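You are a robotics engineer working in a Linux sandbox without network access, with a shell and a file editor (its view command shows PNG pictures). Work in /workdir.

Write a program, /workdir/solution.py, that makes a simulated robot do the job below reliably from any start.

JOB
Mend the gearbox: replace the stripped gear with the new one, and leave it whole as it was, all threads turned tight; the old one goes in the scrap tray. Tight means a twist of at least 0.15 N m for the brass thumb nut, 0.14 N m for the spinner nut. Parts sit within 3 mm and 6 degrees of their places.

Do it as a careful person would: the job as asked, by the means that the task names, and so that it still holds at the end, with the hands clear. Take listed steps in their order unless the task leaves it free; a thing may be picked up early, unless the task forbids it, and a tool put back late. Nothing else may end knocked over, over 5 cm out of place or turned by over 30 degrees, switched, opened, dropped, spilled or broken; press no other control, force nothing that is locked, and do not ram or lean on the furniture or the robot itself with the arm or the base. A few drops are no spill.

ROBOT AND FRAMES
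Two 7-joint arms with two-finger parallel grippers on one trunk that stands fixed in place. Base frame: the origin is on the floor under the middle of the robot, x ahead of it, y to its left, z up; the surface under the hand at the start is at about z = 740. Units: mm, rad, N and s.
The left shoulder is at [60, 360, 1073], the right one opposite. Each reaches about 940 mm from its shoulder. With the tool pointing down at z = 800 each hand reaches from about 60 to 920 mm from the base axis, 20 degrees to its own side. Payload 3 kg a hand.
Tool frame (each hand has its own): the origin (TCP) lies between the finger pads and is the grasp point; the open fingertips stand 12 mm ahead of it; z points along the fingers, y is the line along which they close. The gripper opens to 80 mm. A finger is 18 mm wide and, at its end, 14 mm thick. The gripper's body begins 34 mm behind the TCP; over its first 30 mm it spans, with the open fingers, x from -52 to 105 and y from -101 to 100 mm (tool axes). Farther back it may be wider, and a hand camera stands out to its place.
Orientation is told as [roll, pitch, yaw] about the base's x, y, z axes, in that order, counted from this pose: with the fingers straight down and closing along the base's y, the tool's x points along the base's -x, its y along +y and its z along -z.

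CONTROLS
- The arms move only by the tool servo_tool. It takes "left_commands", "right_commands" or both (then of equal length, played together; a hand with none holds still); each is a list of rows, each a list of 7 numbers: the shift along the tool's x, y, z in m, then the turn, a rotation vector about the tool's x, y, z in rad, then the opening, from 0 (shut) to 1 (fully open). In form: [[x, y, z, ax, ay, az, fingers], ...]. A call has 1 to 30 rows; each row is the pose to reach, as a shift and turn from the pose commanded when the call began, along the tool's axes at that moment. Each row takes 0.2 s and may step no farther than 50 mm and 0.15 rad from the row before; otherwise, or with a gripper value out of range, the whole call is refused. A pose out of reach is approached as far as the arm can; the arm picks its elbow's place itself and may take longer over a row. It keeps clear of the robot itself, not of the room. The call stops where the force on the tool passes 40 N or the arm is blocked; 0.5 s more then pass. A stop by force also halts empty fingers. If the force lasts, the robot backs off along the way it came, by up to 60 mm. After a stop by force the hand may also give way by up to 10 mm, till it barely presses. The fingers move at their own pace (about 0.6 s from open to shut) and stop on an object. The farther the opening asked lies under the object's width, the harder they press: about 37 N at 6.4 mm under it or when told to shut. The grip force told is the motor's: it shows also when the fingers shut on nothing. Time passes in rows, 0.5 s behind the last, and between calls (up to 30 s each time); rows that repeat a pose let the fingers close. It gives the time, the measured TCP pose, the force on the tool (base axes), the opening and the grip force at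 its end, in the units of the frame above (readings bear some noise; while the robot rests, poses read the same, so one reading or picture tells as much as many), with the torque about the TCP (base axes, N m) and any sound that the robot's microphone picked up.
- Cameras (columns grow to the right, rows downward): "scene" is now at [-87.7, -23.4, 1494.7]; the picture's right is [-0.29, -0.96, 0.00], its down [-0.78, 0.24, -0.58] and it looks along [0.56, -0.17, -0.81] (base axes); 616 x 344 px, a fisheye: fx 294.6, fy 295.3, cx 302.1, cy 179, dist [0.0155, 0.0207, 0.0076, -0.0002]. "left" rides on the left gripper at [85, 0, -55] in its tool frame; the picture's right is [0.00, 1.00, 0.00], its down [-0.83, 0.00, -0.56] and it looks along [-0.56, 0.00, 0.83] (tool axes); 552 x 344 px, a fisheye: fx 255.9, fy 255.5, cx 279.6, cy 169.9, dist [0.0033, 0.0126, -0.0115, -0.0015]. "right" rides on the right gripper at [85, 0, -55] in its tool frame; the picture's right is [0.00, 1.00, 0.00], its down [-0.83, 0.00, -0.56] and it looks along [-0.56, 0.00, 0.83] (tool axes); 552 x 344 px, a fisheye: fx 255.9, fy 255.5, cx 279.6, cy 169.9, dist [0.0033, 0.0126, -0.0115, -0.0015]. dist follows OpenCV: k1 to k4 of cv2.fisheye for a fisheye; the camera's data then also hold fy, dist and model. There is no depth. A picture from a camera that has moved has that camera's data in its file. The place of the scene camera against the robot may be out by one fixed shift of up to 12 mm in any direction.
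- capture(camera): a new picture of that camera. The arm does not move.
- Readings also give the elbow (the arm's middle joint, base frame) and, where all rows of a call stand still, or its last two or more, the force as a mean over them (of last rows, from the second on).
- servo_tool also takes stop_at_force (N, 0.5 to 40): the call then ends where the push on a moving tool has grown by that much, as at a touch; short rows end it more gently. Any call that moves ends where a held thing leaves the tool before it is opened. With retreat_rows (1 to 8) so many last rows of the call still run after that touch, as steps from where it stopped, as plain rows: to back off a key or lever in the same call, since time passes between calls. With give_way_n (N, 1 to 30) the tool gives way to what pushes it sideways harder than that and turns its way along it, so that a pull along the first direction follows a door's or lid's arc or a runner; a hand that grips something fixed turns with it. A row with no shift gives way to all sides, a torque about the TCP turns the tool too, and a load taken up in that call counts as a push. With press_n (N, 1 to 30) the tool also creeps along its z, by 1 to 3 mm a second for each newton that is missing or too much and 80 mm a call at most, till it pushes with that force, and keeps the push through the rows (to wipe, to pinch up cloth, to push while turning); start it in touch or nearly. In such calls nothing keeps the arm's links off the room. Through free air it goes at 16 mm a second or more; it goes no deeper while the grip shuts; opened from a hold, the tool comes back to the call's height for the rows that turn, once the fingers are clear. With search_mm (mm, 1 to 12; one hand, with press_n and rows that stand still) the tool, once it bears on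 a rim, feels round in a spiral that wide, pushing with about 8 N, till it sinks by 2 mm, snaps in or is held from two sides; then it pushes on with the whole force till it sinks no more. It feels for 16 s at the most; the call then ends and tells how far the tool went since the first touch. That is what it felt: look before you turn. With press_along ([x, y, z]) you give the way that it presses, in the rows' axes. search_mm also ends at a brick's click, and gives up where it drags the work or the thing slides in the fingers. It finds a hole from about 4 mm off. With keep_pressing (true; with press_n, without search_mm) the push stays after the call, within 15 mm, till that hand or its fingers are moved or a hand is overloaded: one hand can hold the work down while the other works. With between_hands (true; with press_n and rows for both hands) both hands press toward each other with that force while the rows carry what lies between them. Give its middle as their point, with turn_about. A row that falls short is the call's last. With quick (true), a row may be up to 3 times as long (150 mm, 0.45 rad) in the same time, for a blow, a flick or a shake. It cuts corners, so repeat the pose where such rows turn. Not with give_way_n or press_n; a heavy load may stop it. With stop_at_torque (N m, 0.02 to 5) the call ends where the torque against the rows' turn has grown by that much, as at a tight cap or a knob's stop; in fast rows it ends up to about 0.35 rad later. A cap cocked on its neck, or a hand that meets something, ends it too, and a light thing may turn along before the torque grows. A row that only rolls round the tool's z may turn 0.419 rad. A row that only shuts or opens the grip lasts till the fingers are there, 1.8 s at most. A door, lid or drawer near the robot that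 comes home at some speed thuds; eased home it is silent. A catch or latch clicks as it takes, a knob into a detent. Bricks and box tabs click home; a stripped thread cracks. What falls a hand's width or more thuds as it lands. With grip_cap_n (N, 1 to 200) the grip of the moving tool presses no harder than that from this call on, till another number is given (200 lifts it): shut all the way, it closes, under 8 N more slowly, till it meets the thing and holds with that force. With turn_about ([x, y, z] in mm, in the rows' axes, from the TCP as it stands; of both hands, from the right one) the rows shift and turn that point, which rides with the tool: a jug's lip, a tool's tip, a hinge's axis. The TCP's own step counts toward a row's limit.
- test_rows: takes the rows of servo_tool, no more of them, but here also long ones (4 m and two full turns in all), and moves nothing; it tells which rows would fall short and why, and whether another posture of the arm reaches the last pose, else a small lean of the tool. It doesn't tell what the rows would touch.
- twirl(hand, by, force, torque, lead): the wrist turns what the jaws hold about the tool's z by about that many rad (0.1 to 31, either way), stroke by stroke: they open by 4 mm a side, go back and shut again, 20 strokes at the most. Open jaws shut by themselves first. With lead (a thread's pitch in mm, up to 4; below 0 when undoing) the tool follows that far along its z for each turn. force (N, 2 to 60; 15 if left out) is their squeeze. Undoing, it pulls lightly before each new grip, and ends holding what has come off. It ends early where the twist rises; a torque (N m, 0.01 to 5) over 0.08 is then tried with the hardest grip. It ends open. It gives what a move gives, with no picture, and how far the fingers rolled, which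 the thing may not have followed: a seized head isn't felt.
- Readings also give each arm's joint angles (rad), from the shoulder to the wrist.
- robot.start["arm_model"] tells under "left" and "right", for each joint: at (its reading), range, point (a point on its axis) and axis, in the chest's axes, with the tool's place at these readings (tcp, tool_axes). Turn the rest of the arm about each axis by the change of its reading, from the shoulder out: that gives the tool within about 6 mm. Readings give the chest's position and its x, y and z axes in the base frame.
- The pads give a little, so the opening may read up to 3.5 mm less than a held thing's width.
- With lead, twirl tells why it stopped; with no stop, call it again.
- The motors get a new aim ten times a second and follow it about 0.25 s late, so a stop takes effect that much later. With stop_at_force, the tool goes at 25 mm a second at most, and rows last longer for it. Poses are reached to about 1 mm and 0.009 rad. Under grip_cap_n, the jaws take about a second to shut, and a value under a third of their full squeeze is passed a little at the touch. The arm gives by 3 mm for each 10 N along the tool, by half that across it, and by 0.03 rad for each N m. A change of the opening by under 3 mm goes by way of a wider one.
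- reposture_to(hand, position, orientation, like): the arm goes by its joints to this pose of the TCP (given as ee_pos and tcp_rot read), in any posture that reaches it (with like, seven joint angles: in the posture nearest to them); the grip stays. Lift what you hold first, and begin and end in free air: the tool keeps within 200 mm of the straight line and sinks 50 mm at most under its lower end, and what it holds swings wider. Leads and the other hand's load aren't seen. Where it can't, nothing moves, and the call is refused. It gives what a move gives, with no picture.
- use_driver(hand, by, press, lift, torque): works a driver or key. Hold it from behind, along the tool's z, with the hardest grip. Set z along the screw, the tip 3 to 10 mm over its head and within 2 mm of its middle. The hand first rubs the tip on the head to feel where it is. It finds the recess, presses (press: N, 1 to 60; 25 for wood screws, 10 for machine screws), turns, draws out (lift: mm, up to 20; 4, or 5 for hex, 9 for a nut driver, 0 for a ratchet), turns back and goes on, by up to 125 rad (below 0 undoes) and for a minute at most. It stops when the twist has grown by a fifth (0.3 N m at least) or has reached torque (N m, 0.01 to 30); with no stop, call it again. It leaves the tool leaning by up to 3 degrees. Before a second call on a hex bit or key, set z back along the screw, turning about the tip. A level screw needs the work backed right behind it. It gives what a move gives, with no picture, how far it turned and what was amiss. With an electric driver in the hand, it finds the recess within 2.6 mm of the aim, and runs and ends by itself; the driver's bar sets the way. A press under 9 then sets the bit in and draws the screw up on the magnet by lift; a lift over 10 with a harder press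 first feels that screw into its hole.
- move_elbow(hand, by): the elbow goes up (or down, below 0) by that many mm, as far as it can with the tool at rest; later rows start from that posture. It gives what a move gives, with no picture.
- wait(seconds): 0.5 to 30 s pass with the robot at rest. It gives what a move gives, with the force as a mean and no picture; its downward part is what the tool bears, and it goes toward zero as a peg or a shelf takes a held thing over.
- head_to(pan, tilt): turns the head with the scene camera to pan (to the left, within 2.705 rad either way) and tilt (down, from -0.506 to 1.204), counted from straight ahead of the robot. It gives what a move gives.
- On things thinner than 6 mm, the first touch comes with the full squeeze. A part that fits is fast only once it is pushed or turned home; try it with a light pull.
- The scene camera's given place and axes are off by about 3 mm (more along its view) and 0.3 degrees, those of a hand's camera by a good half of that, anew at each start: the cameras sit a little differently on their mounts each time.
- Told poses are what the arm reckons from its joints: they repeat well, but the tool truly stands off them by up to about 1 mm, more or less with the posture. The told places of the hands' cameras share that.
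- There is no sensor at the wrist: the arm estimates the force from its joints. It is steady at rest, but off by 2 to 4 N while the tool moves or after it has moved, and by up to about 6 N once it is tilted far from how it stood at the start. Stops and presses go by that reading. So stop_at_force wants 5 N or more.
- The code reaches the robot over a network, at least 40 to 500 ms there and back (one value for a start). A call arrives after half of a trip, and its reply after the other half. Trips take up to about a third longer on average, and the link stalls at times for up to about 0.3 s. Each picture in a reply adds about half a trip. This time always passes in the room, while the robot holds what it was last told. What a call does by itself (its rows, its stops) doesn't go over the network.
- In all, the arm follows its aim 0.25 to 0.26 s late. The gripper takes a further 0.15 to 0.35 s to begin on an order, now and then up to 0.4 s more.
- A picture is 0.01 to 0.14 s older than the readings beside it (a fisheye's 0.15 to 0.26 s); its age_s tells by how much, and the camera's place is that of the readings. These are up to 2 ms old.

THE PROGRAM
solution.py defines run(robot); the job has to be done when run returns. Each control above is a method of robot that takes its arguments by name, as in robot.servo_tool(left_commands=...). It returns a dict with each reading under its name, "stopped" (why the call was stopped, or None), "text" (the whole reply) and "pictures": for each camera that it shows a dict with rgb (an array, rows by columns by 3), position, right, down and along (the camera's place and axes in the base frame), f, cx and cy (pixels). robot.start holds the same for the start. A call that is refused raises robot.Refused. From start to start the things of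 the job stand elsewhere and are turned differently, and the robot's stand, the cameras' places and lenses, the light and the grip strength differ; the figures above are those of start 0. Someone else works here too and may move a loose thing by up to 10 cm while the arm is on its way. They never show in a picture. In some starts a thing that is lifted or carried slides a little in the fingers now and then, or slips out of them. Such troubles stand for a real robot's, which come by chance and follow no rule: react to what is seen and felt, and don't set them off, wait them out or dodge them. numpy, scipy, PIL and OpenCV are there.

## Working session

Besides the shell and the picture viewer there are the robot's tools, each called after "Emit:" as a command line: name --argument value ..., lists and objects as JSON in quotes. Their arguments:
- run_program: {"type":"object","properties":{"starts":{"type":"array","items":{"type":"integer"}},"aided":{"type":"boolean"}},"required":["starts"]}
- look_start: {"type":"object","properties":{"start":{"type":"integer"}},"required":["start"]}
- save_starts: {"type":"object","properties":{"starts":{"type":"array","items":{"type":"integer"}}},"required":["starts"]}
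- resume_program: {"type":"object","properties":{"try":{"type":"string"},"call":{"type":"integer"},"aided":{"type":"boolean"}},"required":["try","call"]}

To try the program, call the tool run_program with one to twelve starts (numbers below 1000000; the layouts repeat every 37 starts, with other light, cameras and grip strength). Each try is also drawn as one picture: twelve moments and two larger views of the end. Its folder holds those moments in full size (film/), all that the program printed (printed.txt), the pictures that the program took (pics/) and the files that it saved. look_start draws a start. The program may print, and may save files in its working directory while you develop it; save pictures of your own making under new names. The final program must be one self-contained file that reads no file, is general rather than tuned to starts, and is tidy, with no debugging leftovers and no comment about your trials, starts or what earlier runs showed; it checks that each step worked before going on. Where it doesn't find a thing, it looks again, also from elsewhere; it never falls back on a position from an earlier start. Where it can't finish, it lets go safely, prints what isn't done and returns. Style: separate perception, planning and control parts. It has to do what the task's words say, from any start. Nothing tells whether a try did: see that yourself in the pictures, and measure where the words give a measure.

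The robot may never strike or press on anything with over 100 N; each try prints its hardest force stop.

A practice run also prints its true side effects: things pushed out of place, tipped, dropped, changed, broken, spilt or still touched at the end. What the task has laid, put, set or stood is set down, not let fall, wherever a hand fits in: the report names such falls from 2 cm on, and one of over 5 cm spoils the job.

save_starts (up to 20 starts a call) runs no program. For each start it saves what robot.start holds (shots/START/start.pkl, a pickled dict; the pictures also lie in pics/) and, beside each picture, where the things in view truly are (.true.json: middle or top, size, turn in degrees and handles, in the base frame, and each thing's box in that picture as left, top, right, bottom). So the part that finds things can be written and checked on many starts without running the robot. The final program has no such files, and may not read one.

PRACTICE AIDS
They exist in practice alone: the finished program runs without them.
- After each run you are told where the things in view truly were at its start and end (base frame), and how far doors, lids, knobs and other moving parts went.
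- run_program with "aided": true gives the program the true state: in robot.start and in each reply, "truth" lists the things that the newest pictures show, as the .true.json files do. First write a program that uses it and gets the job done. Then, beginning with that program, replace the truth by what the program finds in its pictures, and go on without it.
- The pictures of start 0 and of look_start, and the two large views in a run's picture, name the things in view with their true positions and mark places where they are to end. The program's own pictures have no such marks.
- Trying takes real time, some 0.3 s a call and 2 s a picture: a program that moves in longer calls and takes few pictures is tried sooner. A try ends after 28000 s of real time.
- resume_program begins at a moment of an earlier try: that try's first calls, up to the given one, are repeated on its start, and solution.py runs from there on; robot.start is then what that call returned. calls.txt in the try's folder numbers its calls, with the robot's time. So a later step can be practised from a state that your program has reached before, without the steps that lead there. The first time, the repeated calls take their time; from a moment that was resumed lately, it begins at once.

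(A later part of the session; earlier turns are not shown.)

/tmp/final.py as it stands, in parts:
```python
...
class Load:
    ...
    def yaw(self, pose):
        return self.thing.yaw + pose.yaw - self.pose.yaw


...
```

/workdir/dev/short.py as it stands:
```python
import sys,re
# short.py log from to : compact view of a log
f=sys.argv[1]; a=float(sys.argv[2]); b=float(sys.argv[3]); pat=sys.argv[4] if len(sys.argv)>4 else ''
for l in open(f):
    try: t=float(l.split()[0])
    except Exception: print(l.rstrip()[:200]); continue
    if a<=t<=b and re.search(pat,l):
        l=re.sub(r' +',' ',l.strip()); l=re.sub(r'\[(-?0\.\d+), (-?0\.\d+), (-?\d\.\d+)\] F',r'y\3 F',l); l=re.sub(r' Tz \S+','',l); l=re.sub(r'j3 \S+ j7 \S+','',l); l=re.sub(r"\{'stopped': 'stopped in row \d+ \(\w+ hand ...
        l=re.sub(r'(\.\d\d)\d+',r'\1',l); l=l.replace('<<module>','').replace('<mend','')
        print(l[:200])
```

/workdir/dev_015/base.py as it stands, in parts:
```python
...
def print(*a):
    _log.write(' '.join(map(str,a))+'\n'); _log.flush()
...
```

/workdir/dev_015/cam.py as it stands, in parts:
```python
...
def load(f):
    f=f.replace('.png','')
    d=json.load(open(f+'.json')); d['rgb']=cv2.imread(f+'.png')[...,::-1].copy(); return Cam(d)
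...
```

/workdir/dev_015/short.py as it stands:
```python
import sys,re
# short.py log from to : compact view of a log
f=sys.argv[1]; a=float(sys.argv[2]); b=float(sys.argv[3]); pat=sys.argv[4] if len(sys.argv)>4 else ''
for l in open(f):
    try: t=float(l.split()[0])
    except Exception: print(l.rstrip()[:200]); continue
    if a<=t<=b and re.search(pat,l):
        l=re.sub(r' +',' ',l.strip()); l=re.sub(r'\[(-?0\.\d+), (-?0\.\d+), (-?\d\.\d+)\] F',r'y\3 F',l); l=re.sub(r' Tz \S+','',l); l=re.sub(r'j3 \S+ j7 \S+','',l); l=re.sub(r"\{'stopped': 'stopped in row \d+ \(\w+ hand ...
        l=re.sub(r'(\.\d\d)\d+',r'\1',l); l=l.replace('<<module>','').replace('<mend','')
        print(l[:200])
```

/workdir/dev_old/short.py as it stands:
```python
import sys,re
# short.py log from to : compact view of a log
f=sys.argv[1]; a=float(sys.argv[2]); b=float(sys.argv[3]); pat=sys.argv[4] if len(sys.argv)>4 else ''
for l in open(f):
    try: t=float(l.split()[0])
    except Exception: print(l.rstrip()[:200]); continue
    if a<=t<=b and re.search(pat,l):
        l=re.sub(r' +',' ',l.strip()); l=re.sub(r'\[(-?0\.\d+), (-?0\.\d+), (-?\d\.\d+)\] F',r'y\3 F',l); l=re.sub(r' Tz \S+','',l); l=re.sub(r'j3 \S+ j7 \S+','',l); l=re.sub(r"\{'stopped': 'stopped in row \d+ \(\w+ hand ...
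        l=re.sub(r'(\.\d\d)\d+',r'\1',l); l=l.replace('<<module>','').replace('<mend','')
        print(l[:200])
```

Emit:
run_program --starts '[0,1,3,4,6,7,9,10,11,14,15,16]' --aided true

```text
start 0: the program ran to its end; ended at 211 s after 97 calls; force stops 0; side effects: none; picture: runs/019_start0/film.png
truly, at the start (base frame, mm): new gear middle [609.0, 88.0, 763.0], turned 159.0 degrees; gear guard middle [750.0, 100.0, 826.0], turned -90.0 degrees; slow flyer propeller middle [750.0, 100.0, 859.0], turned -90.0 degrees; brass thumb nut middle [750.0, 156.0, 837.0], turned -90.0 degrees; brass thumb nut middle [750.0, 44.0, 837.0], turned -90.0 degrees; spinner nut middle [750.0, 100.0, 880.0], turned -90.0 degrees; stripped gear middle [750.0, 100.0, 831.0], turned -90.0 degrees; scrap tray top [703.0, -136.0, 744.0], turned 118.0 degrees; drive parts board middle [730.0, 365.0, 752.0], turned -90.0 degrees; scrap tray middle [703.0, -136.0, 754.0], turned 118.0 degrees
truly, at the end (base frame, mm): new gear middle [609.0, 88.0, 763.0], turned 159.0 degrees; gear guard middle [750.0, 100.0, 826.0], turned -90.0 degrees; slow flyer propeller middle [750.0, 100.0, 859.0], turned -90.0 degrees; brass thumb nut middle [750.0, 156.0, 837.0], turned -90.0 degrees; brass thumb nut middle [750.0, 44.0, 837.0], turned -90.0 degrees; spinner nut middle [585.0, 196.0, 751.0], turned 100.0 degrees; stripped gear middle [750.0, 100.0, 831.0], turned -90.0 degrees; scrap tray top [703.0, -136.0, 744.0], turned 118.0 degrees; quad propeller middle [656.0, -460.0, 763.0], turned -90.0 degrees; quad propeller middle [712.0, -460.0, 763.0], turned -90.0 degrees
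the spinner nut slipped out of the fingers; trying again
something is in the way of the spinner nut; trying again
Stopped: the left hand was stopped: it fell short.
Not done: take off the spinner nut; take off the propeller; take off the first thumb nut; take off the second thumb nut; take off the guard; put the stripped gear in the scrap tray; fit the new gear; fit the guard; fit the first thumb nut; fit the second thumb nut; fit the propeller; fit the spinner nut; see that the stripped gear is still in the tray.

start 1: the program ran to its end; ended at 1845 s after 945 calls; force stops 0; side effects: none; picture: runs/019_start1/film.png
truly, at the start (base frame, mm): new gear middle [672.0, 103.0, 763.0], turned -45.0 degrees; gear guard middle [750.0, 250.0, 826.0], turned -90.0 degrees; slow flyer propeller middle [750.0, 250.0, 859.0], turned -90.0 degrees; brass thumb nut middle [750.0, 306.0, 837.0], turned -90.0 degrees; brass thumb nut middle [750.0, 194.0, 837.0], turned -90.0 degrees; spinner nut middle [750.0, 250.0, 880.0], turned -90.0 degrees; stripped gear middle [750.0, 250.0, 831.0], turned -90.0 degrees; scrap tray top [810.0, -5.0, 744.0], turned -90.0 degrees; quad propeller middle [656.0, -310.0, 763.0], turned -90.0 degrees; quad propeller middle [712.0, -310.0, 763.0], turned -90.0 degrees; quad propeller middle [768.0, -310.0, 763.0], turned -90.0 degrees; propeller board middle [740.0, -310.0, 752.0], turned -90.0 degrees; scrap tray middle [810.0, -5.0, 754.0], turned -90.0 degrees; quad propeller middle [824.0, -310.0, 763.0], turned -90.0 degrees; drive parts board middle [730.0, 515.0, 752.0], turned -90.0 degrees
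truly, at the end (base frame, mm): new gear middle [750.0, 250.0, 831.0], turned -74.0 degrees; gear guard middle [717.0, 263.0, 766.0], turned -103.0 degrees; slow flyer propeller middle [690.0, 513.0, 754.0], turned -92.0 degrees; brass thumb nut middle [624.0, 576.0, 756.0], turned 21.0 degrees; brass thumb nut middle [623.0, 455.0, 756.0], turned 81.0 degrees; spinner nut middle [627.0, 516.0, 765.0], turned -147.0 degrees; stripped gear middle [796.0, -7.0, 767.0], turned -126.0 degrees; scrap tray top [810.0, -5.0, 744.0], turned -90.0 degrees; quad propeller middle [656.0, -310.0, 763.0], turned -90.0 degrees
the spinner nut slipped out of the fingers; trying again
the spinner nut slipped out of the fingers; trying again
the first thumb nut slipped out of the fingers; trying again
the second thumb nut slipped out of the fingers; trying again
the second thumb nut slipped out of the fingers; trying again
the second thumb nut slipped out of the fingers; trying again
the stripped gear slipped out of the fingers; trying again
the fingers did not close on the stripped gear; trying again
the new gear slipped out of the fingers; trying again
the fingers did not close on the new gear; trying again
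the new gear does not go over the shaft; trying again
the new gear slipped out of the fingers; trying again
the fingers did not close on the new gear; trying again
the new gear slipped out of the fingers; trying again
the fingers did not close on the new gear; trying again
the guard slipped out of the fingers; trying again
the fingers did not close on the guard; trying again
the guard slipped out of the fingers; trying again
the fingers did not close on the guard; trying again
Stopped: the guard is nowhere to be seen.
Not done: fit the guard; fit the first thumb nut; fit the second thumb nut; fit the propeller; fit the spinner nut; see that the stripped gear is still in the tray.

start 3: the program ran to its end; ended at 369 s after 165 calls; force stops 0; side effects: none; picture: runs/019_start3/film.png
truly, at the start (base frame, mm): new gear middle [648.0, 177.0, 763.0], turned -72.0 degrees; gear guard middle [750.0, 100.0, 826.0], turned -90.0 degrees; slow flyer propeller middle [750.0, 100.0, 859.0], turned -90.0 degrees; brass thumb nut middle [750.0, 156.0, 837.0], turned -90.0 degrees; brass thumb nut middle [750.0, 44.0, 837.0], turned -90.0 degrees; spinner nut middle [750.0, 100.0, 880.0], turned -90.0 degrees; stripped gear middle [750.0, 100.0, 831.0], turned -90.0 degrees; scrap tray top [810.0, -155.0, 744.0], turned -90.0 degrees; quad propeller middle [656.0, -460.0, 763.0], turned -90.0 degrees; quad propeller middle [712.0, -460.0, 763.0], turned -90.0 degrees; scrap tray middle [810.0, -155.0, 754.0], turned -90.0 degrees; quad propeller middle [768.0, -460.0, 763.0], turned -90.0 degrees; propeller board middle [740.0, -460.0, 752.0], turned -90.0 degrees; drive parts board middle [730.0, 365.0, 752.0], turned -90.0 degrees; quad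 propeller middle [824.0, -460.0, 763.0], turned -90.0 degrees
truly, at the end (base frame, mm): new gear middle [648.0, 177.0, 763.0], turned -72.0 degrees; gear guard middle [750.0, 100.0, 826.0], turned -90.0 degrees; slow flyer propeller middle [690.0, 365.0, 754.0], turned -90.0 degrees; brass thumb nut middle [570.0, 364.0, 747.0], turned -76.0 degrees; brass thumb nut middle [750.0, 44.0, 837.0], turned -90.0 degrees; spinner nut middle [630.0, 366.0, 765.0], turned 6.0 degrees; stripped gear middle [750.0, 100.0, 831.0], turned -90.0 degrees; scrap tray top [810.0, -155.0, 744.0], turned -90.0 degrees; quad propeller middle [656.0, -460.0, 763.0], turned -90.0 degrees; quad propeller middle [712.0, -460.0, 763.0], turned -90.0 degrees
the propeller slipped out of the fingers; trying again
the first thumb nut slipped out of the fingers; trying again
the first thumb nut slipped out of the fingers; trying again
the fingers did not close on the first thumb nut; trying again
the first thumb nut slipped out of the fingers; trying again
Stopped: the left hand was stopped: it fell short.
Not done: take off the first thumb nut; take off the second thumb nut; take off the guard; put the stripped gear in the scrap tray; fit the new gear; fit the guard; fit the first thumb nut; fit the second thumb nut; fit the propeller; fit the spinner nut; see that the stripped gear is still in the tray.

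start 4: the program ran to its end; ended at 1717 s after 803 calls; force stops 0; side effects: none; picture: runs/019_start4/film.png
truly, at the start (base frame, mm): new gear middle [686.0, -99.0, 763.0], turned 107.0 degrees; gear guard middle [750.0, 200.0, 826.0], turned -90.0 degrees; slow flyer propeller middle [750.0, 200.0, 859.0], turned -90.0 degrees; brass thumb nut middle [750.0, 256.0, 837.0], turned -90.0 degrees; brass thumb nut middle [750.0, 144.0, 837.0], turned -90.0 degrees; spinner nut middle [750.0, 200.0, 880.0], turned -90.0 degrees; stripped gear middle [750.0, 200.0, 831.0], turned -90.0 degrees; scrap tray top [810.0, -55.0, 744.0], turned -90.0 degrees; quad propeller middle [656.0, -360.0, 763.0], turned -90.0 degrees; quad propeller middle [712.0, -360.0, 763.0], turned -90.0 degrees; quad propeller middle [768.0, -360.0, 763.0], turned -90.0 degrees; propeller board middle [740.0, -360.0, 752.0], turned -90.0 degrees; quad propeller middle [824.0, -360.0, 763.0], turned -90.0 degrees; scrap tray middle [810.0, -55.0, 754.0], turned -90.0 degrees
truly, at the end (base frame, mm): new gear middle [751.0, 200.0, 831.0], turned 49.0 degrees; gear guard middle [750.0, 200.0, 826.0], turned -90.0 degrees; slow flyer propeller middle [556.0, 207.0, 745.0], turned -90.0 degrees; brass thumb nut middle [750.0, 256.0, 837.0], turned -158.0 degrees; brass thumb nut middle [750.0, 144.0, 837.0], turned -116.0 degrees; spinner nut middle [626.0, 464.0, 765.0], turned 10.0 degrees; stripped gear middle [799.0, -83.0, 767.0], turned -121.0 degrees; scrap tray top [810.0, -55.0, 744.0], turned -90.0 degrees; quad propeller middle [656.0, -360.0, 763.0], turned -90.0 degrees
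the second thumb nut slipped out of the fingers; trying again
the new gear slipped out of the fingers; trying again
the fingers did not close on the new gear; trying again
the new gear slipped out of the fingers; trying again
the first thumb nut slipped out of the fingers; trying again
the propeller slipped out of the fingers; trying again
the fingers did not close on the propeller; trying again
the propeller slipped out of the fingers; trying again
the fingers did not close on the propeller; trying again
Stopped: the propeller cannot be got into the hand that needs it.
Not done: fit the propeller; fit the spinner nut; see that the stripped gear is still in the tray.

start 6: the program ran to its end; ended at 888 s after 410 calls; force stops 0; side effects: none; picture: runs/019_start6/film.png
truly, at the start (base frame, mm): new gear middle [600.0, -20.0, 763.0], turned 32.0 degrees; gear guard middle [750.0, 150.0, 826.0], turned -90.0 degrees; slow flyer propeller middle [750.0, 150.0, 859.0], turned -90.0 degrees; brass thumb nut middle [750.0, 206.0, 837.0], turned -90.0 degrees; brass thumb nut middle [750.0, 94.0, 837.0], turned -90.0 degrees; spinner nut middle [750.0, 150.0, 880.0], turned -90.0 degrees; stripped gear middle [750.0, 150.0, 831.0], turned -90.0 degrees; scrap tray top [734.0, -67.0, 744.0], turned -1.0 degrees; quad propeller middle [656.0, -410.0, 763.0], turned -90.0 degrees; quad propeller middle [712.0, -410.0, 763.0], turned -90.0 degrees
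truly, at the end (base frame, mm): new gear middle [750.0, 150.0, 831.0], turned -118.0 degrees; gear guard middle [751.0, 149.0, 826.0], turned -90.0 degrees; slow flyer propeller middle [688.0, 415.0, 754.0], turned -91.0 degrees; brass thumb nut middle [624.0, 474.0, 756.0], turned 41.0 degrees; brass thumb nut middle [625.0, 354.0, 756.0], turned -38.0 degrees; spinner nut middle [626.0, 415.0, 765.0], turned 10.0 degrees; stripped gear middle [735.0, -54.0, 767.0], turned -102.0 degrees; scrap tray top [734.0, -67.0, 744.0], turned -1.0 degrees; quad propeller middle [656.0, -410.0, 763.0], turned -90.0 degrees; quad propeller middle [712.0, -410.0, 763.0], turned -90.0 degrees
the second thumb nut slipped out of the fingers; trying again
the second thumb nut slipped out of the fingers; trying again
the guard slipped out of the fingers; trying again
the guard slipped out of the fingers; trying again
the fingers did not close on the guard; trying again
the guard slipped out of the fingers; trying again
the new gear slipped out of the fingers; trying again
Stopped: row 1 steps farther than a row can; nothing moved.
Not done: fit the first thumb nut; fit the second thumb nut; fit the propeller; fit the spinner nut; see that the stripped gear is still in the tray.

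start 7: the program ran to its end; ended at 1138 s after 572 calls; force stops 0; side effects: none; picture: runs/019_start7/film.png
truly, at the start (base frame, mm): new gear middle [626.0, 93.0, 763.0], turned 25.0 degrees; gear guard middle [750.0, 150.0, 826.0], turned -90.0 degrees; slow flyer propeller middle [750.0, 150.0, 859.0], turned -90.0 degrees; brass thumb nut middle [750.0, 206.0, 837.0], turned -90.0 degrees; brass thumb nut middle [750.0, 94.0, 837.0], turned -90.0 degrees; spinner nut middle [750.0, 150.0, 880.0], turned -90.0 degrees; stripped gear middle [750.0, 150.0, 831.0], turned -90.0 degrees; scrap tray top [810.0, -105.0, 744.0], turned -90.0 degrees; quad propeller middle [656.0, -410.0, 763.0], turned -90.0 degrees; drive parts board middle [730.0, 415.0, 752.0], turned -90.0 degrees; scrap tray middle [810.0, -105.0, 754.0], turned -90.0 degrees; quad propeller middle [712.0, -410.0, 763.0], turned -90.0 degrees
truly, at the end (base frame, mm): new gear middle [750.0, 150.0, 831.0], turned 162.0 degrees; gear guard middle [750.0, 149.0, 826.0], turned -90.0 degrees; slow flyer propeller middle [689.0, 414.0, 754.0], turned -90.0 degrees; brass thumb nut middle [623.0, 435.0, 756.0], turned 38.0 degrees; brass thumb nut middle [625.0, 355.0, 756.0], turned -33.0 degrees; spinner nut middle [630.0, 411.0, 765.0], turned 109.0 degrees; stripped gear middle [810.0, -105.0, 767.0], turned -113.0 degrees; scrap tray top [810.0, -105.0, 744.0], turned -90.0 degrees; quad propeller middle [656.0, -410.0, 763.0], turned -90.0 degrees; quad propeller middle [712.0, -410.0, 763.0], turned -90.0 degrees
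the spinner nut slipped out of the fingers; trying again
the fingers did not close on the spinner nut; trying again
the stripped gear slipped out of the fingers; trying again
the new gear slipped out of the fingers; trying again
the new gear slipped out of the fingers; trying again
the guard slipped out of the fingers; trying again
the fingers did not close on the guard; trying again
the guard slipped out of the fingers; trying again
the first thumb nut slipped out of the fingers; trying again
Stopped: the first thumb nut cannot be got into the hand that needs it.
Not done: fit the first thumb nut; fit the second thumb nut; fit the propeller; fit the spinner nut; see that the stripped gear is still in the tray.

start 9: the program ran to its end; ended at 283 s after 127 calls; force stops 0; side effects: none; picture: runs/019_start9/film.png
truly, at the start (base frame, mm): new gear middle [638.0, 216.0, 763.0], turned 152.0 degrees; gear guard middle [750.0, 100.0, 826.0], turned -90.0 degrees; slow flyer propeller middle [750.0, 100.0, 859.0], turned -90.0 degrees; brass thumb nut middle [750.0, 156.0, 837.0], turned -90.0 degrees; brass thumb nut middle [750.0, 44.0, 837.0], turned -90.0 degrees; spinner nut middle [750.0, 100.0, 880.0], turned -90.0 degrees; stripped gear middle [750.0, 100.0, 831.0], turned -90.0 degrees; scrap tray top [746.0, -102.0, 744.0], turned -166.0 degrees; scrap tray middle [746.0, -102.0, 754.0], turned -166.0 degrees; quad propeller middle [656.0, -460.0, 763.0], turned -90.0 degrees; quad propeller middle [712.0, -460.0, 763.0], turned -90.0 degrees; quad propeller middle [768.0, -460.0, 763.0], turned -90.0 degrees; propeller board middle [740.0, -460.0, 752.0], turned -90.0 degrees; drive parts board middle [730.0, 365.0, 752.0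], turned -90.0 degrees
truly, at the end (base frame, mm): new gear middle [638.0, 216.0, 763.0], turned 152.0 degrees; gear guard middle [750.0, 100.0, 826.0], turned -90.0 degrees; slow flyer propeller middle [750.0, 100.0, 859.0], turned -90.0 degrees; brass thumb nut middle [750.0, 156.0, 837.0], turned -90.0 degrees; brass thumb nut middle [750.0, 44.0, 837.0], turned -90.0 degrees; spinner nut middle [631.0, 364.0, 765.0], turned 29.0 degrees; stripped gear middle [750.0, 100.0, 831.0], turned -90.0 degrees; scrap tray top [746.0, -102.0, 744.0], turned -166.0 degrees; quad propeller middle [656.0, -460.0, 763.0], turned -90.0 degrees; quad propeller middle [712.0, -460.0, 763.0], turned -90.0 degrees
the spinner nut slipped out of the fingers; trying again
the spinner nut slipped out of the fingers; trying again
Stopped: the left hand was stopped: it fell short.
Not done: take off the spinner nut; take off the propeller; take off the first thumb nut; take off the second thumb nut; take off the guard; put the stripped gear in the scrap tray; fit the new gear; fit the guard; fit the first thumb nut; fit the second thumb nut; fit the propeller; fit the spinner nut; see that the stripped gear is still in the tray.

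start 10: the program ran to its end; ended at 1105 s after 527 calls; force stops 0; side effects: none; picture: runs/019_start10/film.png
truly, at the start (base frame, mm): new gear middle [764.0, -35.0, 763.0], turned -43.0 degrees; gear guard middle [750.0, 250.0, 826.0], turned -90.0 degrees; slow flyer propeller middle [750.0, 250.0, 859.0], turned -90.0 degrees; brass thumb nut middle [750.0, 306.0, 837.0], turned -90.0 degrees; brass thumb nut middle [750.0, 194.0, 837.0], turned -90.0 degrees; spinner nut middle [750.0, 250.0, 880.0], turned -90.0 degrees; stripped gear middle [750.0, 250.0, 831.0], turned -90.0 degrees; scrap tray top [629.0, 121.0, 744.0], turned 115.0 degrees; scrap tray middle [629.0, 121.0, 754.0], turned 115.0 degrees
truly, at the end (base frame, mm): new gear middle [764.0, -35.0, 763.0], turned -43.0 degrees; gear guard middle [750.0, 250.0, 826.0], turned -90.0 degrees; slow flyer propeller middle [750.0, 250.0, 859.0], turned -90.0 degrees; brass thumb nut middle [750.0, 306.0, 837.0], turned -90.0 degrees; brass thumb nut middle [750.0, 194.0, 837.0], turned -90.0 degrees; spinner nut middle [684.0, 249.0, 756.0], turned 70.0 degrees; stripped gear middle [750.0, 250.0, 831.0], turned -90.0 degrees; scrap tray top [629.0, 121.0, 744.0], turned 115.0 degrees; scrap tray middle [629.0, 121.0, 754.0], turned 115.0 degrees; drive parts board middle [730.0, 515.0, 752.0], turned -90.0 degrees; leaflet middle [1019.0, 262.0, 873.0], turned -88.0 degrees; quad propeller middle [656.0, -310.0, 763.0], turned -90.0 degrees
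the spinner nut slipped out of the fingers; trying again
the fingers did not close on the spinner nut; trying again
(self, *a, **k); after(self, r, *a); return r
                          ~~~~~^^^^^^^^^^^^^
  File "solution.py", line 1668, in <lambda>
    _wrap(Job, 'get_at', lambda s, r, part, w: LOG('GETAT', part.name, r[0].pos, 'lean %.0f' % np.degrees(r[0].kind.lean), 'lump' * (r[0].kind.slack > 4), 'side', r[1].arm.side, 'pitch %.0f' % np.degrees(r[1].pitch), 'back' * r[1].backwards))
                                                                                                                           ~~~~~~~^~~~~~~~~~~~~~~~~~~~~~~
TypeError: can't multiply sequence by non-int of type 'numpy.bool'

start 11: the program ran to its end; ended at 887 s after 413 calls; force stops 0; side effects: none; picture: runs/019_start11/film.png
truly, at the start (base frame, mm): new gear middle [617.0, 183.0, 763.0], turned -119.0 degrees; gear guard middle [750.0, 200.0, 826.0], turned -90.0 degrees; slow flyer propeller middle [750.0, 200.0, 859.0], turned -90.0 degrees; brass thumb nut middle [750.0, 256.0, 837.0], turned -90.0 degrees; brass thumb nut middle [750.0, 144.0, 837.0], turned -90.0 degrees; spinner nut middle [750.0, 200.0, 880.0], turned -90.0 degrees; stripped gear middle [750.0, 200.0, 831.0], turned -90.0 degrees; scrap tray top [810.0, -55.0, 744.0], turned -90.0 degrees; scrap tray middle [810.0, -55.0, 754.0], turned -90.0 degrees; quad propeller middle [656.0, -360.0, 763.0], turned -90.0 degrees; quad propeller middle [712.0, -360.0, 763.0], turned -90.0 degrees
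truly, at the end (base frame, mm): new gear middle [750.0, 200.0, 831.0], turned -15.0 degrees; gear guard middle [649.0, 217.0, 744.0], turned -76.0 degrees; slow flyer propeller middle [607.0, 230.0, 745.0], turned -75.0 degrees; brass thumb nut middle [623.0, 526.0, 756.0], turned 40.0 degrees; brass thumb nut middle [624.0, 405.0, 756.0], turned 40.0 degrees; spinner nut middle [628.0, 466.0, 765.0], turned 11.0 degrees; stripped gear middle [798.0, -80.0, 767.0], turned -131.0 degrees; scrap tray top [810.0, -55.0, 744.0], turned -90.0 degrees; quad propeller middle [656.0, -360.0, 763.0], turned -90.0 degrees
the spinner nut does not come to rest as it should; trying again
the spinner nut slipped out of the fingers; trying again
the propeller slipped out of the fingers; trying again
the fingers did not close on the propeller; trying again
the propeller cannot be slid into the open; leaving it until the gearbox is bare
the guard slipped out of the fingers; trying again
the fingers did not close on the guard; trying again
neither hand can get at the guard; leaving it until the gearbox is bare
the stripped gear slipped out of the fingers; trying again
the stripped gear slipped out of the fingers; trying again
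Stopped: neither hand can get at the guard.
Not done: fit the guard; fit the first thumb nut; fit the second thumb nut; fit the propeller; fit the spinner nut; see that the stripped gear is still in the tray.

start 14: the program ran to its end; ended at 1219 s after 616 calls; force stops 0; side effects: none; picture: runs/019_start14/film.png
truly, at the start (base frame, mm): new gear middle [651.0, -54.0, 763.0], turned 32.0 degrees; gear guard middle [750.0, 150.0, 826.0], turned -90.0 degrees; slow flyer propeller middle [750.0, 150.0, 859.0], turned -90.0 degrees; brass thumb nut middle [750.0, 206.0, 837.0], turned -90.0 degrees; brass thumb nut middle [750.0, 94.0, 837.0], turned -90.0 degrees; spinner nut middle [750.0, 150.0, 880.0], turned -90.0 degrees; stripped gear middle [750.0, 150.0, 831.0], turned -90.0 degrees; scrap tray top [810.0, -105.0, 744.0], turned -90.0 degrees; quad propeller middle [656.0, -410.0, 763.0], turned -90.0 degrees; quad propeller middle [712.0, -410.0, 763.0], turned -90.0 degrees
truly, at the end (base frame, mm): new gear middle [750.0, 150.0, 831.0], turned -68.0 degrees; gear guard middle [586.0, 220.0, 744.0], turned -2.0 degrees; slow flyer propeller middle [688.0, 415.0, 754.0], turned -90.0 degrees; brass thumb nut middle [625.0, 476.0, 756.0], turned 43.0 degrees; brass thumb nut middle [624.0, 356.0, 756.0], turned 21.0 degrees; spinner nut middle [631.0, 416.0, 765.0], turned 11.0 degrees; stripped gear middle [810.0, -106.0, 767.0], turned -118.0 degrees; scrap tray top [810.0, -105.0, 744.0], turned -90.0 degrees; quad propeller middle [656.0, -410.0, 763.0], turned -90.0 degrees; quad propeller middle [712.0, -410.0, 763.0], turned -90.0 degrees
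the spinner nut does not come to rest as it should; trying again
the spinner nut slipped out of the fingers; trying again
the second thumb nut slipped out of the fingers; trying again
the fingers did not close on the second thumb nut; trying again
the second thumb nut slipped out of the fingers; trying again
the guard slipped out of the fingers; trying again
the fingers did not close on the guard; trying again
the left hand was stopped: the held thing left the tool; trying again
the new gear slipped out of the fingers; trying again
the fingers did not close on the new gear; trying again
the new gear slipped out of the fingers; trying again
the fingers did not close on the new gear; trying again
the guard slipped out of the fingers; trying again
Stopped: the parts board is nowhere to be seen.
the parts board is nowhere to be seen
Not done: fit the guard; fit the first thumb nut; fit the second thumb nut; fit the propeller; fit the spinner nut; see that the stripped gear is still in the tray.

start 15: the program ran to its end; ended at 1606 s after 631 calls; force stops 0; side effects: none; picture: runs/019_start15/film.png
truly, at the start (base frame, mm): new gear middle [657.0, -3.0, 763.0], turned 90.0 degrees; gear guard middle [750.0, 250.0, 826.0], turned -90.0 degrees; slow flyer propeller middle [750.0, 250.0, 859.0], turned -90.0 degrees; brass thumb nut middle [750.0, 306.0, 837.0], turned -90.0 degrees; brass thumb nut middle [750.0, 194.0, 837.0], turned -90.0 degrees; spinner nut middle [750.0, 250.0, 880.0], turned -90.0 degrees; stripped gear middle [750.0, 250.0, 831.0], turned -90.0 degrees; scrap tray top [810.0, -5.0, 744.0], turned -90.0 degrees; drive parts board middle [730.0, 515.0, 752.0], turned -90.0 degrees
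truly, at the end (base frame, mm): new gear middle [750.0, 250.0, 831.0], turned -65.0 degrees; gear guard middle [750.0, 250.0, 826.0], turned -90.0 degrees; slow flyer propeller middle [750.0, 250.0, 859.0], turned -90.0 degrees; brass thumb nut middle [750.0, 306.0, 837.0], turned -115.0 degrees; brass thumb nut middle [750.0, 194.0, 837.0], turned -143.0 degrees; spinner nut middle [750.0, 250.0, 881.0], turned 164.0 degrees; stripped gear middle [798.0, -8.0, 767.0], turned -105.0 degrees; scrap tray top [810.0, -5.0, 744.0], turned -90.0 degrees; quad propeller middle [656.0, -310.0, 763.0], turned -90.0 degrees
the first thumb nut slipped out of the fingers; trying again
the fingers did not close on the first thumb nut; trying again
the first thumb nut slipped out of the fingers; trying again
the stripped gear slipped out of the fingers; trying again
the fingers did not close on the stripped gear; trying again
the new gear slipped out of the fingers; trying again
the first thumb nut slipped out of the fingers; trying again
the fingers did not close on the first thumb nut; trying again
the spinner nut slipped out of the fingers; trying again
The gearbox is mended and the stripped gear is in the scrap tray.

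start 16: the program ran to its end; ended at 1870 s after 864 calls; force stops 0; side effects: none; picture: runs/019_start16/film.png
truly, at the start (base frame, mm): new gear middle [651.0, -37.0, 763.0], turned 129.0 degrees; gear guard middle [750.0, 100.0, 826.0], turned -90.0 degrees; slow flyer propeller middle [750.0, 100.0, 859.0], turned -90.0 degrees; brass thumb nut middle [750.0, 156.0, 837.0], turned -90.0 degrees; brass thumb nut middle [750.0, 44.0, 837.0], turned -90.0 degrees; spinner nut middle [750.0, 100.0, 880.0], turned -90.0 degrees; stripped gear middle [750.0, 100.0, 831.0], turned -90.0 degrees; scrap tray top [810.0, -155.0, 744.0], turned -90.0 degrees; drive parts board middle [730.0, 365.0, 752.0], turned -90.0 degrees
truly, at the end (base frame, mm): new gear middle [750.0, 100.0, 831.0], turned -134.0 degrees; gear guard middle [751.0, 99.0, 826.0], turned -90.0 degrees; slow flyer propeller middle [606.0, 97.0, 745.0], turned -75.0 degrees; brass thumb nut middle [750.0, 156.0, 837.0], turned -72.0 degrees; brass thumb nut middle [750.0, 44.0, 837.0], turned -84.0 degrees; spinner nut middle [628.0, 365.0, 765.0], turned 5.0 degrees; stripped gear middle [811.0, -155.0, 767.0], turned 56.0 degrees; scrap tray top [810.0, -155.0, 744.0], turned -90.0 degrees; quad propeller middle [656.0, -460.0, 763.0], turned -90.0 degrees; quad propeller middle [712.0, -460.0, 763.0], turned -90.0 degrees
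the propeller slipped out of the fingers; trying again
the first thumb nut slipped out of the fingers; trying again
the fingers did not close on the first thumb nut; trying again
the first thumb nut slipped out of the fingers; trying again
the guard slipped out of the fingers; trying again
the stripped gear slipped out of the fingers; trying again
the fingers did not close on the stripped gear; trying again
the guard slipped out of the fingers; trying again
the fingers did not close on the guard; trying again
the second thumb nut slipped out of the fingers; trying again
the second thumb nut slipped out of the fingers; trying again
the fingers did not close on the second thumb nut; trying again
the propeller slipped out of the fingers; trying again
the fingers did not close on the propeller; trying again
Stopped: the propeller cannot be slid into the open.
Not done: fit the propeller; fit the spinner nut; see that the stripped gear is still in the tray.
```

```bash
cd /workdir; cat > dev/ev.sh <<'E'
#!/bin/sh
# ev.sh run t0 t1
python3 /workdir/dev/short.py /workdir/runs/$1/log.txt ${2:-0} ${3:-99999} 'INJECT|EXAMINE|GETAT|DRAG' | sed -E 's/np\.float64//g; s/array//g; s/thumb nut/nut/; s/\.0,/,/g; s/\.0\]/]/g; s/.yaw., /y/; s/, .tilt., / t/; s/(\.[0-9])[0-9]+/\1/g' | cut -c1-150
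E
for s in 0 9 3; do echo "== $s"; sh dev/ev.sh 019_start$s; grep -n "Traceback" runs/019_start$s/log.txt; tail -n 7 runs/019_start$s/log.txt | head -n 4| cut -c1-250; done
```

```text
== 0
96.9 INJECT spinner nut [611.2 97.8 807. ] ['carry']
126.4 EXAMINE spinner nut [666.5 161.0 747. ] True [672.5 159.2 740. ] yaw 190 lean 32 TRUE ([669, 157, 751], y140 t115)
126.4 GETAT spinner nut [672.5 159.2 740. ] lean 32 side 1 pitch -10 back
181.8 EXAMINE spinner nut [585.4 196.0 747. ] True [592.6 194.2 740. ] yaw 170 lean 115 TRUE ([585, 196, 751], y100 t114)
181.8 GETAT spinner nut [592.6 194.2 740. ] lean 115 side 1 pitch -37 back
  202.3 #92 feel_down<pick_up<take l [590.6 193.8 770.4] [0.007, -0.632, -0.177] F [-1.5, 1.2, 0.5] Tz 0.12 w 40.8 g0 j3 -0.3 j7 0.3  
  203.5 #93 feel_down<pick_up<take l [590.6 194.3 767.5] [0.009, -0.63, -0.175] F [0.3, 1.8, 0.6] Tz -0.01 w 40.8 g0 j3 -0.3 j7 0.4  
  204.3 #94 feel_down<pick_up<take l [590.6 194.2 775.3] [0.007, -0.631, -0.175] F [-1.4, -0.3, 1.2] Tz 0.08 w 40.8 g0 j3 -0.3 j7 0.4  
  204.3 MISHAP something is in the way of the spinner nut
== 9
98.1 INJECT spinner nut [615.2 126.7 802. ] ['carry']
130.7 EXAMINE spinner nut [611.7 123.2 747. ] True [614.7 119.6 740. ] yaw 0 lean 0 TRUE ([615, 120, 756], y7 t0)
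130.7 GETAT spinner nut [614.7 119.6 740. ] lean 0 side 1 pitch 0
162.1 EXAMINE spinner nut [704.7 -40.7 747. ] False TRUE ([615, 120, 756], y7 t0)
190.6 EXAMINE spinner nut [743.2 -29.4 747. ] False TRUE ([615, 120, 756], y7 t0)
218.4 EXAMINE spinner nut [742.6 -29.2 747. ] False TRUE ([615, 120, 756], y7 t0)
247.4 EXAMINE spinner nut [615.7 123.6 747. ] True [613.9 119.4 740. ] yaw 0 lean 0 TRUE ([615, 120, 756], y7 t0)
247.4 GETAT spinner nut [613.9 119.4 740. ] lean 0 side 1 pitch 0
268.2 INJECT spinner nut [626.5 363.2 785.5] ['lower']
  274.4 #122 check_load<feel_down<lower l [627.8 363.7 782.4] [-0.002, -0.009, 0.01] F [-2.9, 1.3, 11.9] Tz -0.06 w 16.7 g41 j3 -0.0 j7 -0.0  {spinner  [  2.2   0.3 -17.4] y31 t0} 
  275.6 #123 feel_down<lower<lay_on l [629.9 363.6 793. ] [-0.002, -0.012, 0.011] F [-1.3, 1.7, 15.8] Tz -0.01 w 0.0 g31 j3 -0.0 j7 -0.0  {spinner  [  1.1   0.4 -28. ] y29 t0} {'stopped': 'stopped in row 3 (left hand): the force on the tool changed b
  277.9 #124 release<check_load<feel_down l [630.4 363.6 793.3] [-0.002, -0.012, 0.011] F [0.9, -1.3, -1.0] Tz -0.12 w 41.2 g0 j3 -0.0 j7 -0.0  
  277.9 MISHAP the spinner nut slipped out of the fingers
== 3
120.7 INJECT propeller [750.4 99.5 897.1] ['carry']
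228.5 INJECT first nut [750.2 155.7 859. ] ['carry']
253.6 INJECT first nut [612.8 99.2 806. ] ['carry']
298.9 EXAMINE first nut [608.3 116.4 747. ] True [612.5 112.2 740. ] yaw 47 lean 0 TRUE ([612, 113, 747], y-85 t0)
298.9 GETAT first nut [612.5 112.2 740. ] lean 0 side 1 pitch 0
316.4 INJECT first nut [622.7 368.9 803.6 ] ['carry']
347.7 EXAMINE first nut [568.0 366.6 747. ] True [570.4 363.0 740. ] yaw 78 lean 180 TRUE ([570, 364, 747], y-76 t180)
347.7 GETAT first nut [570.4 363.0 740. ] lean 180 side 1 pitch -37 back
  354.9 #159 capture left look<free_place<take<strip
  359.3 #160 travel<pick_up<take l [567.3 363.3 927.8] [-0.007, -0.644, 0.011] F [0.2, -0.6, -0.2] Tz 0.15 w 36.6 g0 j3 0.7 j7 -0.3  
  360.4 #161 travel<pick_up<take l [566.3 363.1 927.8] [-0.007, -0.644, 0.009] F [1.5, -0.4, -0.4] Tz 0.13 w 36.6 g0 j3 0.7 j7 -0.3  
  362.4 #162 travel<pick_up<take l [567.4 363.  839.4] [0.0, -0.646, 0.003] F [2.0, -0.2, 0.1] Tz 0.18 w 36.6 g0 j3 0.0 j7 -0.0  
```

```bash
cd /workdir && sed -n '/^ *19[0-9]\./,$p' runs/019_start0/log.txt | cut -c1-330; echo; tail -n 5 runs/019_start3/log.txt | cut -c1-400; echo;  tail -n 4 runs/019_start9/log.txt | cut -c1-400; cat runs/019_start9/printed.txt | tail -3
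```

```text
  193.5 #85 travel<pick_up<take l [588.8 195.1 928.3] [-0.009, -0.644, -0.169] F [2.8, 3.8, -1.8] Tz -0.17 w 40.8 g0 j3 -0.6 j7 0.3  
  194.5 #86 travel<pick_up<take l [588.9 194.9 928. ] [-0.001, -0.642, -0.176] F [1.8, 3.5, -0.6] Tz -0.01 w 40.8 g0 j3 -0.6 j7 0.3  
  196.3 #87 travel<pick_up<take l [588.4 195.5 803.1] [-0.001, -0.642, -0.174] F [-1.0, 1.4, 0.3] Tz -0.04 w 40.8 g0 j3 -0.4 j7 0.4  
  198.1 #88 feel_down<pick_up<take l [589.3 194.8 783.5] [0.003, -0.649, -0.18] F [-0.3, 1.9, 2.0] Tz 0.05 w 40.8 g0 j3 -0.3 j7 0.3  
  199.5 #89 feel_down<pick_up<take l [590.1 195.1 777.1] [0.005, -0.64, -0.18] F [0.5, 1.9, -0.1] Tz -0.01 w 40.8 g0 j3 -0.2 j7 0.3  
  200.3 #90 feel_down<pick_up<take l [590.2 194.9 775.8] [0.005, -0.64, -0.18] F [0.1, 0.8, 1.2] Tz 0.1 w 40.8 g0 j3 -0.2 j7 0.3  
  201.5 #91 feel_down<pick_up<take l [591.3 194.4 771.9] [0.007, -0.632, -0.18] F [2.2, 1.9, -0.2] Tz -0.04 w 40.8 g0 j3 -0.3 j7 0.4  
  202.3 #92 feel_down<pick_up<take l [590.6 193.8 770.4] [0.007, -0.632, -0.177] F [-1.5, 1.2, 0.5] Tz 0.12 w 40.8 g0 j3 -0.3 j7 0.3  
  203.5 #93 feel_down<pick_up<take l [590.6 194.3 767.5] [0.009, -0.63, -0.175] F [0.3, 1.8, 0.6] Tz -0.01 w 40.8 g0 j3 -0.3 j7 0.4  
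  204.3 #94 feel_down<pick_up<take l [590.6 194.2 775.3] [0.007, -0.631, -0.175] F [-1.4, -0.3, 1.2] Tz 0.08 w 40.8 g0 j3 -0.3 j7 0.4  
  204.3 MISHAP something is in the way of the spinner nut
  206.1 #95 travel<locate<get_at l [590.3 192.6 936. ] [0.007, -0.63, -0.176] F [0.1, 1.5, 0.2] Tz 0.01 w 40.8 g0 j3 -0.6 j7 0.1  
  210.1 #96 travel<withdraw<<module> l [ 468.6  477.4 1130.1] [0.012, -0.004, 0.0] F [-0.5, 3.3, 0.3] Tz 0.06 w 40.8 g0 j3 -0.8 j7 0.1  
  211.1 #97 travel<withdraw<<module> l [ 469.8  479.1 1128.3] [0.005, 0.0, 0.0] F [-0.6, 3.9, 0.2] Tz 0.12 w 40.8 g0 j3 -0.8 j7 0.1  

  360.4 #161 travel<pick_up<take l [566.3 363.1 927.8] [-0.007, -0.644, 0.009] F [1.5, -0.4, -0.4] Tz 0.13 w 36.6 g0 j3 0.7 j7 -0.3  
  362.4 #162 travel<pick_up<take l [567.4 363.  839.4] [0.0, -0.646, 0.003] F [2.0, -0.2, 0.1] Tz 0.18 w 36.6 g0 j3 0.0 j7 -0.0  
  363.7 #163 travel<withdraw<<module> l [567.2 363.2 927.2] [0.0, -0.644, 0.003] F [0.4, 0.8, -0.7] Tz 0.04 w 36.6 g0 j3 0.0 j7 -0.0  
  367.8 #164 travel<withdraw<<module> l [ 469.8  479.4 1128.6] [0.0, 0.003, -0.002] F [0.0, 0.4, -1.6] Tz 0.05 w 36.6 g0 j3 -0.8 j7 0.1  
  368.8 #165 travel<withdraw<<module> l [ 469.8  479.5 1128.5] [0.002, 0.002, 0.0] F [0.0, -0.6, -1.3] Tz 0.1 w 36.6 g0 j3 -0.8 j7 0.1  

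  277.9 MISHAP the spinner nut slipped out of the fingers
  279.6 #125 travel<locate<get_at l [627.1 363.5 916.8] [-0.003, -0.003, 0.01] F [-0.5, 1.7, -1.0] Tz -0.14 w 41.2 g0 j3 -0.0 j7 -0.0  
  280.4 #126 travel<withdraw<<module> l [626.3 363.5 928.3] [-0.003, -0.003, 0.01] F [-1.1, 0.7, -2.0] Tz -0.09 w 41.2 g0 j3 -0.0 j7 -0.0  
  282.7 #127 travel<withdraw<<module> l [ 470.7  479.9 1128.4] [0.0, 0.002, -0.005] F [-0.3, 0.9, -2.1] Tz -0.05 w 41.2 g0 j3 -0.1 j7 -0.2  
the spinner nut slipped out of the fingers; trying again
Stopped: the left hand was stopped: it fell short.
Not done: take off the spinner nut; take off the propeller; take off the first thumb nut; take off the second thumb nut; take off the guard; put the stripped gear in the scrap tray; fit the new gear; fit the guard; fit the first thumb nut; fit the second thumb nut; fit the propeller; fit the spinner nut; see that the stripped gear is still in the tray.
```

```bash
cd /workdir && python3 - <<'E'
import pickle,numpy as np
st=pickle.load(open('shots/4/start.pkl','rb'))
m=st['arm_model']['left']
for k,v in m.items(): print(k,np.round(v,3).tolist())
E
for s in 6 7 14; do echo "== $s"; sh dev/ev.sh 019_start$s; done
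```

```text
at [0.082, -0.232, 0.081, 2.101, 0.02, 1.272, 0.155]
range [[-2.862, 2.862], [-1.728, 1.728], [-2.862, 2.862], [0.105, 3.037], [-2.862, 2.862], [-0.576, 3.124], [-3.648, 2.077]]
point [[60.0, 360.0, 0.0], [60.0, 360.0, 0.0], [-12.4, 365.9, 307.5], [66.8, 352.8, 326.4], [453.2, 290.9, 292.2], [453.2, 290.9, 292.2], [540.1, 277.4, 185.1]]
axis [[0.0, 0.0, -1.0], [0.082, 0.997, 0.0], [0.229, -0.019, -0.973], [0.16, 0.987, 0.019], [-0.944, 0.147, 0.294], [0.154, 0.988, -0.0], [0.0, 0.0, 1.0]]
== 6
338.5 INJECT second nut [728.3 414.6 928. ] []
369.3 EXAMINE second nut [741.4 420.3 747. ] True [740.2 420.3 749. ] yaw 5 lean 0 TRUE ([741, 420, 756], y8 t0)
369.3 GETAT second nut [740.2 420.3 749. ] lean 0 side 1 pitch 0
385.4 INJECT second nut [624.3 354.6 803.9] ['carry']
419.5 EXAMINE second nut [624.3 353.3 747. ] True [623.7 353.9 749. ] yaw 129 lean 0 TRUE ([624, 354, 756], y42 t0)
419.5 GETAT second nut [623.7 353.9 749. ] lean 0 side 1 pitch 0
472.6 INJECT guard [653.9 220.7 842. ] ['carry']
489.7 INJECT guard [641.6 139.0 852. ] ['carry']
536.3 EXAMINE guard [623.2 192.3 747. ] True [623.2 188.9 740. ] yaw -89 lean 0 TRUE ([623, 189, 744], y-90 t0)
555.7 DRAG Pose(pos=([623.2, 188.9, 760. ]), yaw=0, pitch=(0.0)) [553.2 188.9 760. ]
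580.7 EXAMINE guard [552.7 191.8 747. ] True [552.7 188.4 740. ] yaw -89 lean 0 TRUE ([553, 189, 744], y-90 t0)
580.7 GETAT guard [552.7 188.4 740. ] lean 0 side 1 pitch 0
597.3 INJECT guard [675.6 302.2 802.1 ] ['carry']
629.8 EXAMINE guard [600.1 245.8 747. ] True [596.6 244.1 740. ] yaw -91 lean 0 TRUE ([596, 244, 744], y-90 t0)
629.8 GETAT guard [596.6 244.1 740. ] lean 0 side 1 pitch 0
697.8 GETAT new gear [599.9 -20.3 740. ] lean 0 side 1 pitch 0
719.1 INJECT new gear [750.1 149.9 919.9] ['slide_on']
773.5 EXAMINE new gear [597.1 150.4 747. ] True [599.2 149.7 740. ] yaw -21 lean 0 TRUE ([600, 150, 763], y148 t0)
773.5 GETAT new gear [599.2 149.7 740. ] lean 0 side 1 pitch 0
823.4 GETAT guard [746.2 436.0 757. ] lean 0 side 1 pitch 0
863.3 GETAT first nut [624.3 474.6 749. ] lean 0 side 1 pitch 0
880.3 INJECT first nut [614.6 147.3 836.6] ['carry', 'start_thread']
== 7
99.7 INJECT spinner nut [611.7 148.5 806. ] ['carry']
146.2 EXAMINE spinner nut [608.8 149.2 747. ] True [612.4 148.6 740. ] yaw 5 lean 0 TRUE ([612, 149, 756], y50 t0)
146.2 GETAT spinner nut [612.4 148.6 740. ] lean 0 side 1 pitch 0
445.3 INJECT stripped gear [750.2 149.9 885.0] ['detach']
517.2 EXAMINE stripped gear [656.6 -26.6 747. ] True [660.9 -29.5 740. ] yaw -33 lean 0 TRUE ([660, -29, 763], y-103 t0)
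517.2 GETAT stripped gear [660.9 -29.5 740. ] lean 0 side -1 pitch 0
562.7 GETAT new gear [624.6 93.3 740. ] lean 0 side 1 pitch 0
582.4 INJECT new gear [750.1 149.7 877.3 ] ['slide_on']
603.3 INJECT new gear [750.3 149.9 928. ] []
653.6 EXAMINE new gear [656.1 -28.0 747. ] True [659.7 -30.2 740. ] yaw -33 lean 0 TRUE ([660, -30, 763], y56 t0)
653.6 GETAT new gear [659.7 -30.2 740. ] lean 0 side 1 pitch 0
701.5 GETAT guard [743.5 440.2 757. ] lean 0 side 1 pitch 0
713.4 INJECT guard [625.0 173.0 842. ] ['carry', 'slide_on']
758.2 EXAMINE guard [619. 210.5 747. ] True [619. 205.4 740. ] yaw -88 lean 0 TRUE ([618, 206, 744], y-87 t0)
758.2 GETAT guard [619. 205.4 740. ] lean 0 side -1 pitch -17 back
809.7 GETAT guard [645.3 -28.4 740. ] lean 0 side 1 pitch 0
826.7 INJECT guard [750.0 105.8 887.5] ['slide_on']
880.7 EXAMINE guard [744.4 434.0 747. ] True [744.4 435.8 755. ] yaw -90 lean 0 TRUE ([744, 436, 761], y-90 t0)
880.7 GETAT guard [744.4 435.8 755. ] lean 0 side 1 pitch 0
921.7 GETAT first nut [624.9 475.0 749. ] lean 0 side 1 pitch 0
937.3 INJECT first nut [623.7 446.0 804.2 ] ['carry', 'start_thread']
968.5 EXAMINE first nut [623.4 435.8 747. ] True [624.0 434.6 749. ] yaw 42 lean 0 TRUE ([623, 435, 756], y38 t0)
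968.5 GETAT first nut [624.0 434.6 749. ] lean 0 side 1 pitch 0
986.9 GETAT first nut [613.7 433.9 772. ] lean 0 side 1 pitch 0
1000.8 GETAT first nut [613.8 432.7 772. ] lean 0 side 1 pitch 0
1013.6 GETAT first nut [614.9 432.9 772. ] lean 0 side 1 pitch 0
1025.0 GETAT first nut [614.3 432.3 772. ] lean 0 side 1 pitch 0
1036.2 GETAT first nut [614.0 432.1 772. ] lean 0 side 1 pitch 0
1047.6 GETAT first nut [613.8 432.7 772. ] lean 0 side 1 pitch 0
1058.9 GETAT first nut [614.2 432.3 772. ] lean 0 side 1 pitch 0
1070.4 GETAT first nut [613.7 432.6 772. ] lean 0 side 1 pitch 0
1081.8 GETAT first nut [613.9 433.2 772. ] lean 0 side 1 pitch 0
1093.1 GETAT first nut [613.9 432.3 772. ] lean 0 side 1 pitch 0
1104.3 GETAT first nut [614.3 432.5 772. ] lean 0 side 1 pitch 0
1115.6 GETAT first nut [613.9 432.6 772. ] lean 0 side 1 pitch 0
1127.1 GETAT first nut [613.8 432.4 772. ] lean 0 side 1 pitch 0
== 14
104.1 INJECT spinner nut [626.0 415.8 778.6] ['lower']
140.1 EXAMINE spinner nut [622.0 415.5 747. ] True [623.8 416.7 749. ] yaw 6 lean 0 TRUE ([627, 416, 765], y11 t0)
140.1 GETAT spinner nut [623.8 416.7 749. ] lean 0 side 1 pitch 0
365.3 INJECT second nut [632.9 141.6 820. ] ['carry']
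409.7 EXAMINE second nut [624.2 145.1 747. ] True [629.0 143.3 740. ] yaw 44 lean 0 TRUE ([630, 143, 747], y70 t0)
409.7 GETAT second nut [629.0 143.3 740. ] lean 0 side 1 pitch 0
425.8 INJECT second nut [619.5 297.4 804.4 ] ['carry']
456.1 EXAMINE second nut [616.3 309.0 747. ] False TRUE ([579, 251, 747], y50 t0)
482.2 EXAMINE second nut [616.3 309.0 747. ] False TRUE ([579, 251, 747], y50 t0)
508.6 EXAMINE second nut [616.3 309.0 747. ] False TRUE ([579, 251, 747], y50 t0)
534.9 EXAMINE second nut [616.5 309. 747. ] False TRUE ([579, 251, 747], y50 t0)
562.2 EXAMINE second nut [580.6 259.8 747. ] True [579.4 251.4 740. ] yaw 24 lean 0 TRUE ([579, 251, 747], y50 t0)
562.2 GETAT second nut [579.4 251.4 740. ] lean 0 side 1 pitch 0
600.9 INJECT guard [623.0 175.4 852. ] ['carry']
642.4 EXAMINE guard [629.1 228.3 747. ] True [627.4 221.4 740. ] yaw -81 lean 0 TRUE ([628, 222, 744], y-81 t0)
660.2 DRAG Pose(pos=([627.4 , 221.4, 760. ]), yaw=4.4e-16, pitch=(0.0)) [557.4 221.4 760. ]
682.6 EXAMINE guard [557.8 227.3 747. ] True [557.8 222.2 740. ] yaw -81 lean 0 TRUE ([559, 222, 744], y-81 t0)
682.6 GETAT guard [557.8 222.2 740. ] lean 0 side 1 pitch 0
704.8 INJECT guard [744.8 392.8 768. ] ['lower']
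741.1 EXAMINE guard [744.2 434.3 747. ] True [745.9 436.0 755. ] yaw -90 lean 0 TRUE ([745, 436, 761], y-90 t0)
741.1 GETAT guard [745.9 436.0 755. ] lean 0 side 1 pitch 0
804.9 GETAT stripped gear [598.0 92.4 740. ] lean 0 side -1 pitch 0
845.3 GETAT new gear [649.2 -51.8 740. ] lean 0 side 1 pitch 0
860.4 INJECT new gear [609.4 151.2 826.5 ] ['carry', 'slide_on']
901.1 EXAMINE new gear [607.1 153.5 747. ] True [608.5 151.3 740. ] yaw 108 lean 0 TRUE ([609, 151, 763], y131 t0)
901.1 GETAT new gear [608.5 151.3 740. ] lean 0 side 1 pitch 0
920.8 INJECT new gear [609.4 151.2 827.2 ] ['carry', 'slide_on']
961.6 EXAMINE new gear [618.6 153.4 747. ] True [620.8 151.2 740. ] yaw 202 lean 0 TRUE ([621, 151, 763], y-131 t0)
961.6 GETAT new gear [620.8 151.2 740. ] lean 0 side 1 pitch 0
988.0 INJECT new gear [749.7 150.0 867.4 ] ['slide_on']
1031.5 GETAT guard [744.6 439.2 757. ] lean 0 side 1 pitch 0
1047.4 INJECT guard [749.9 105.8 857.0] ['slide_on']Traceback (most recent call last):
  File "<stdin>", line 4, in <module>
    return _wrapfunc(a, 'round', decimals=decimals, out=out)
    return _wrapit(obj, method, *args, **kwds)
    result = getattr(arr, method)(*args, **kwds)
numpy._core._exceptions._UFuncOutputCastingError: Cannot cast ufunc 'multiply' output from dtype('float64') to dtype('bool') with casting rule 'same_kind'
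```

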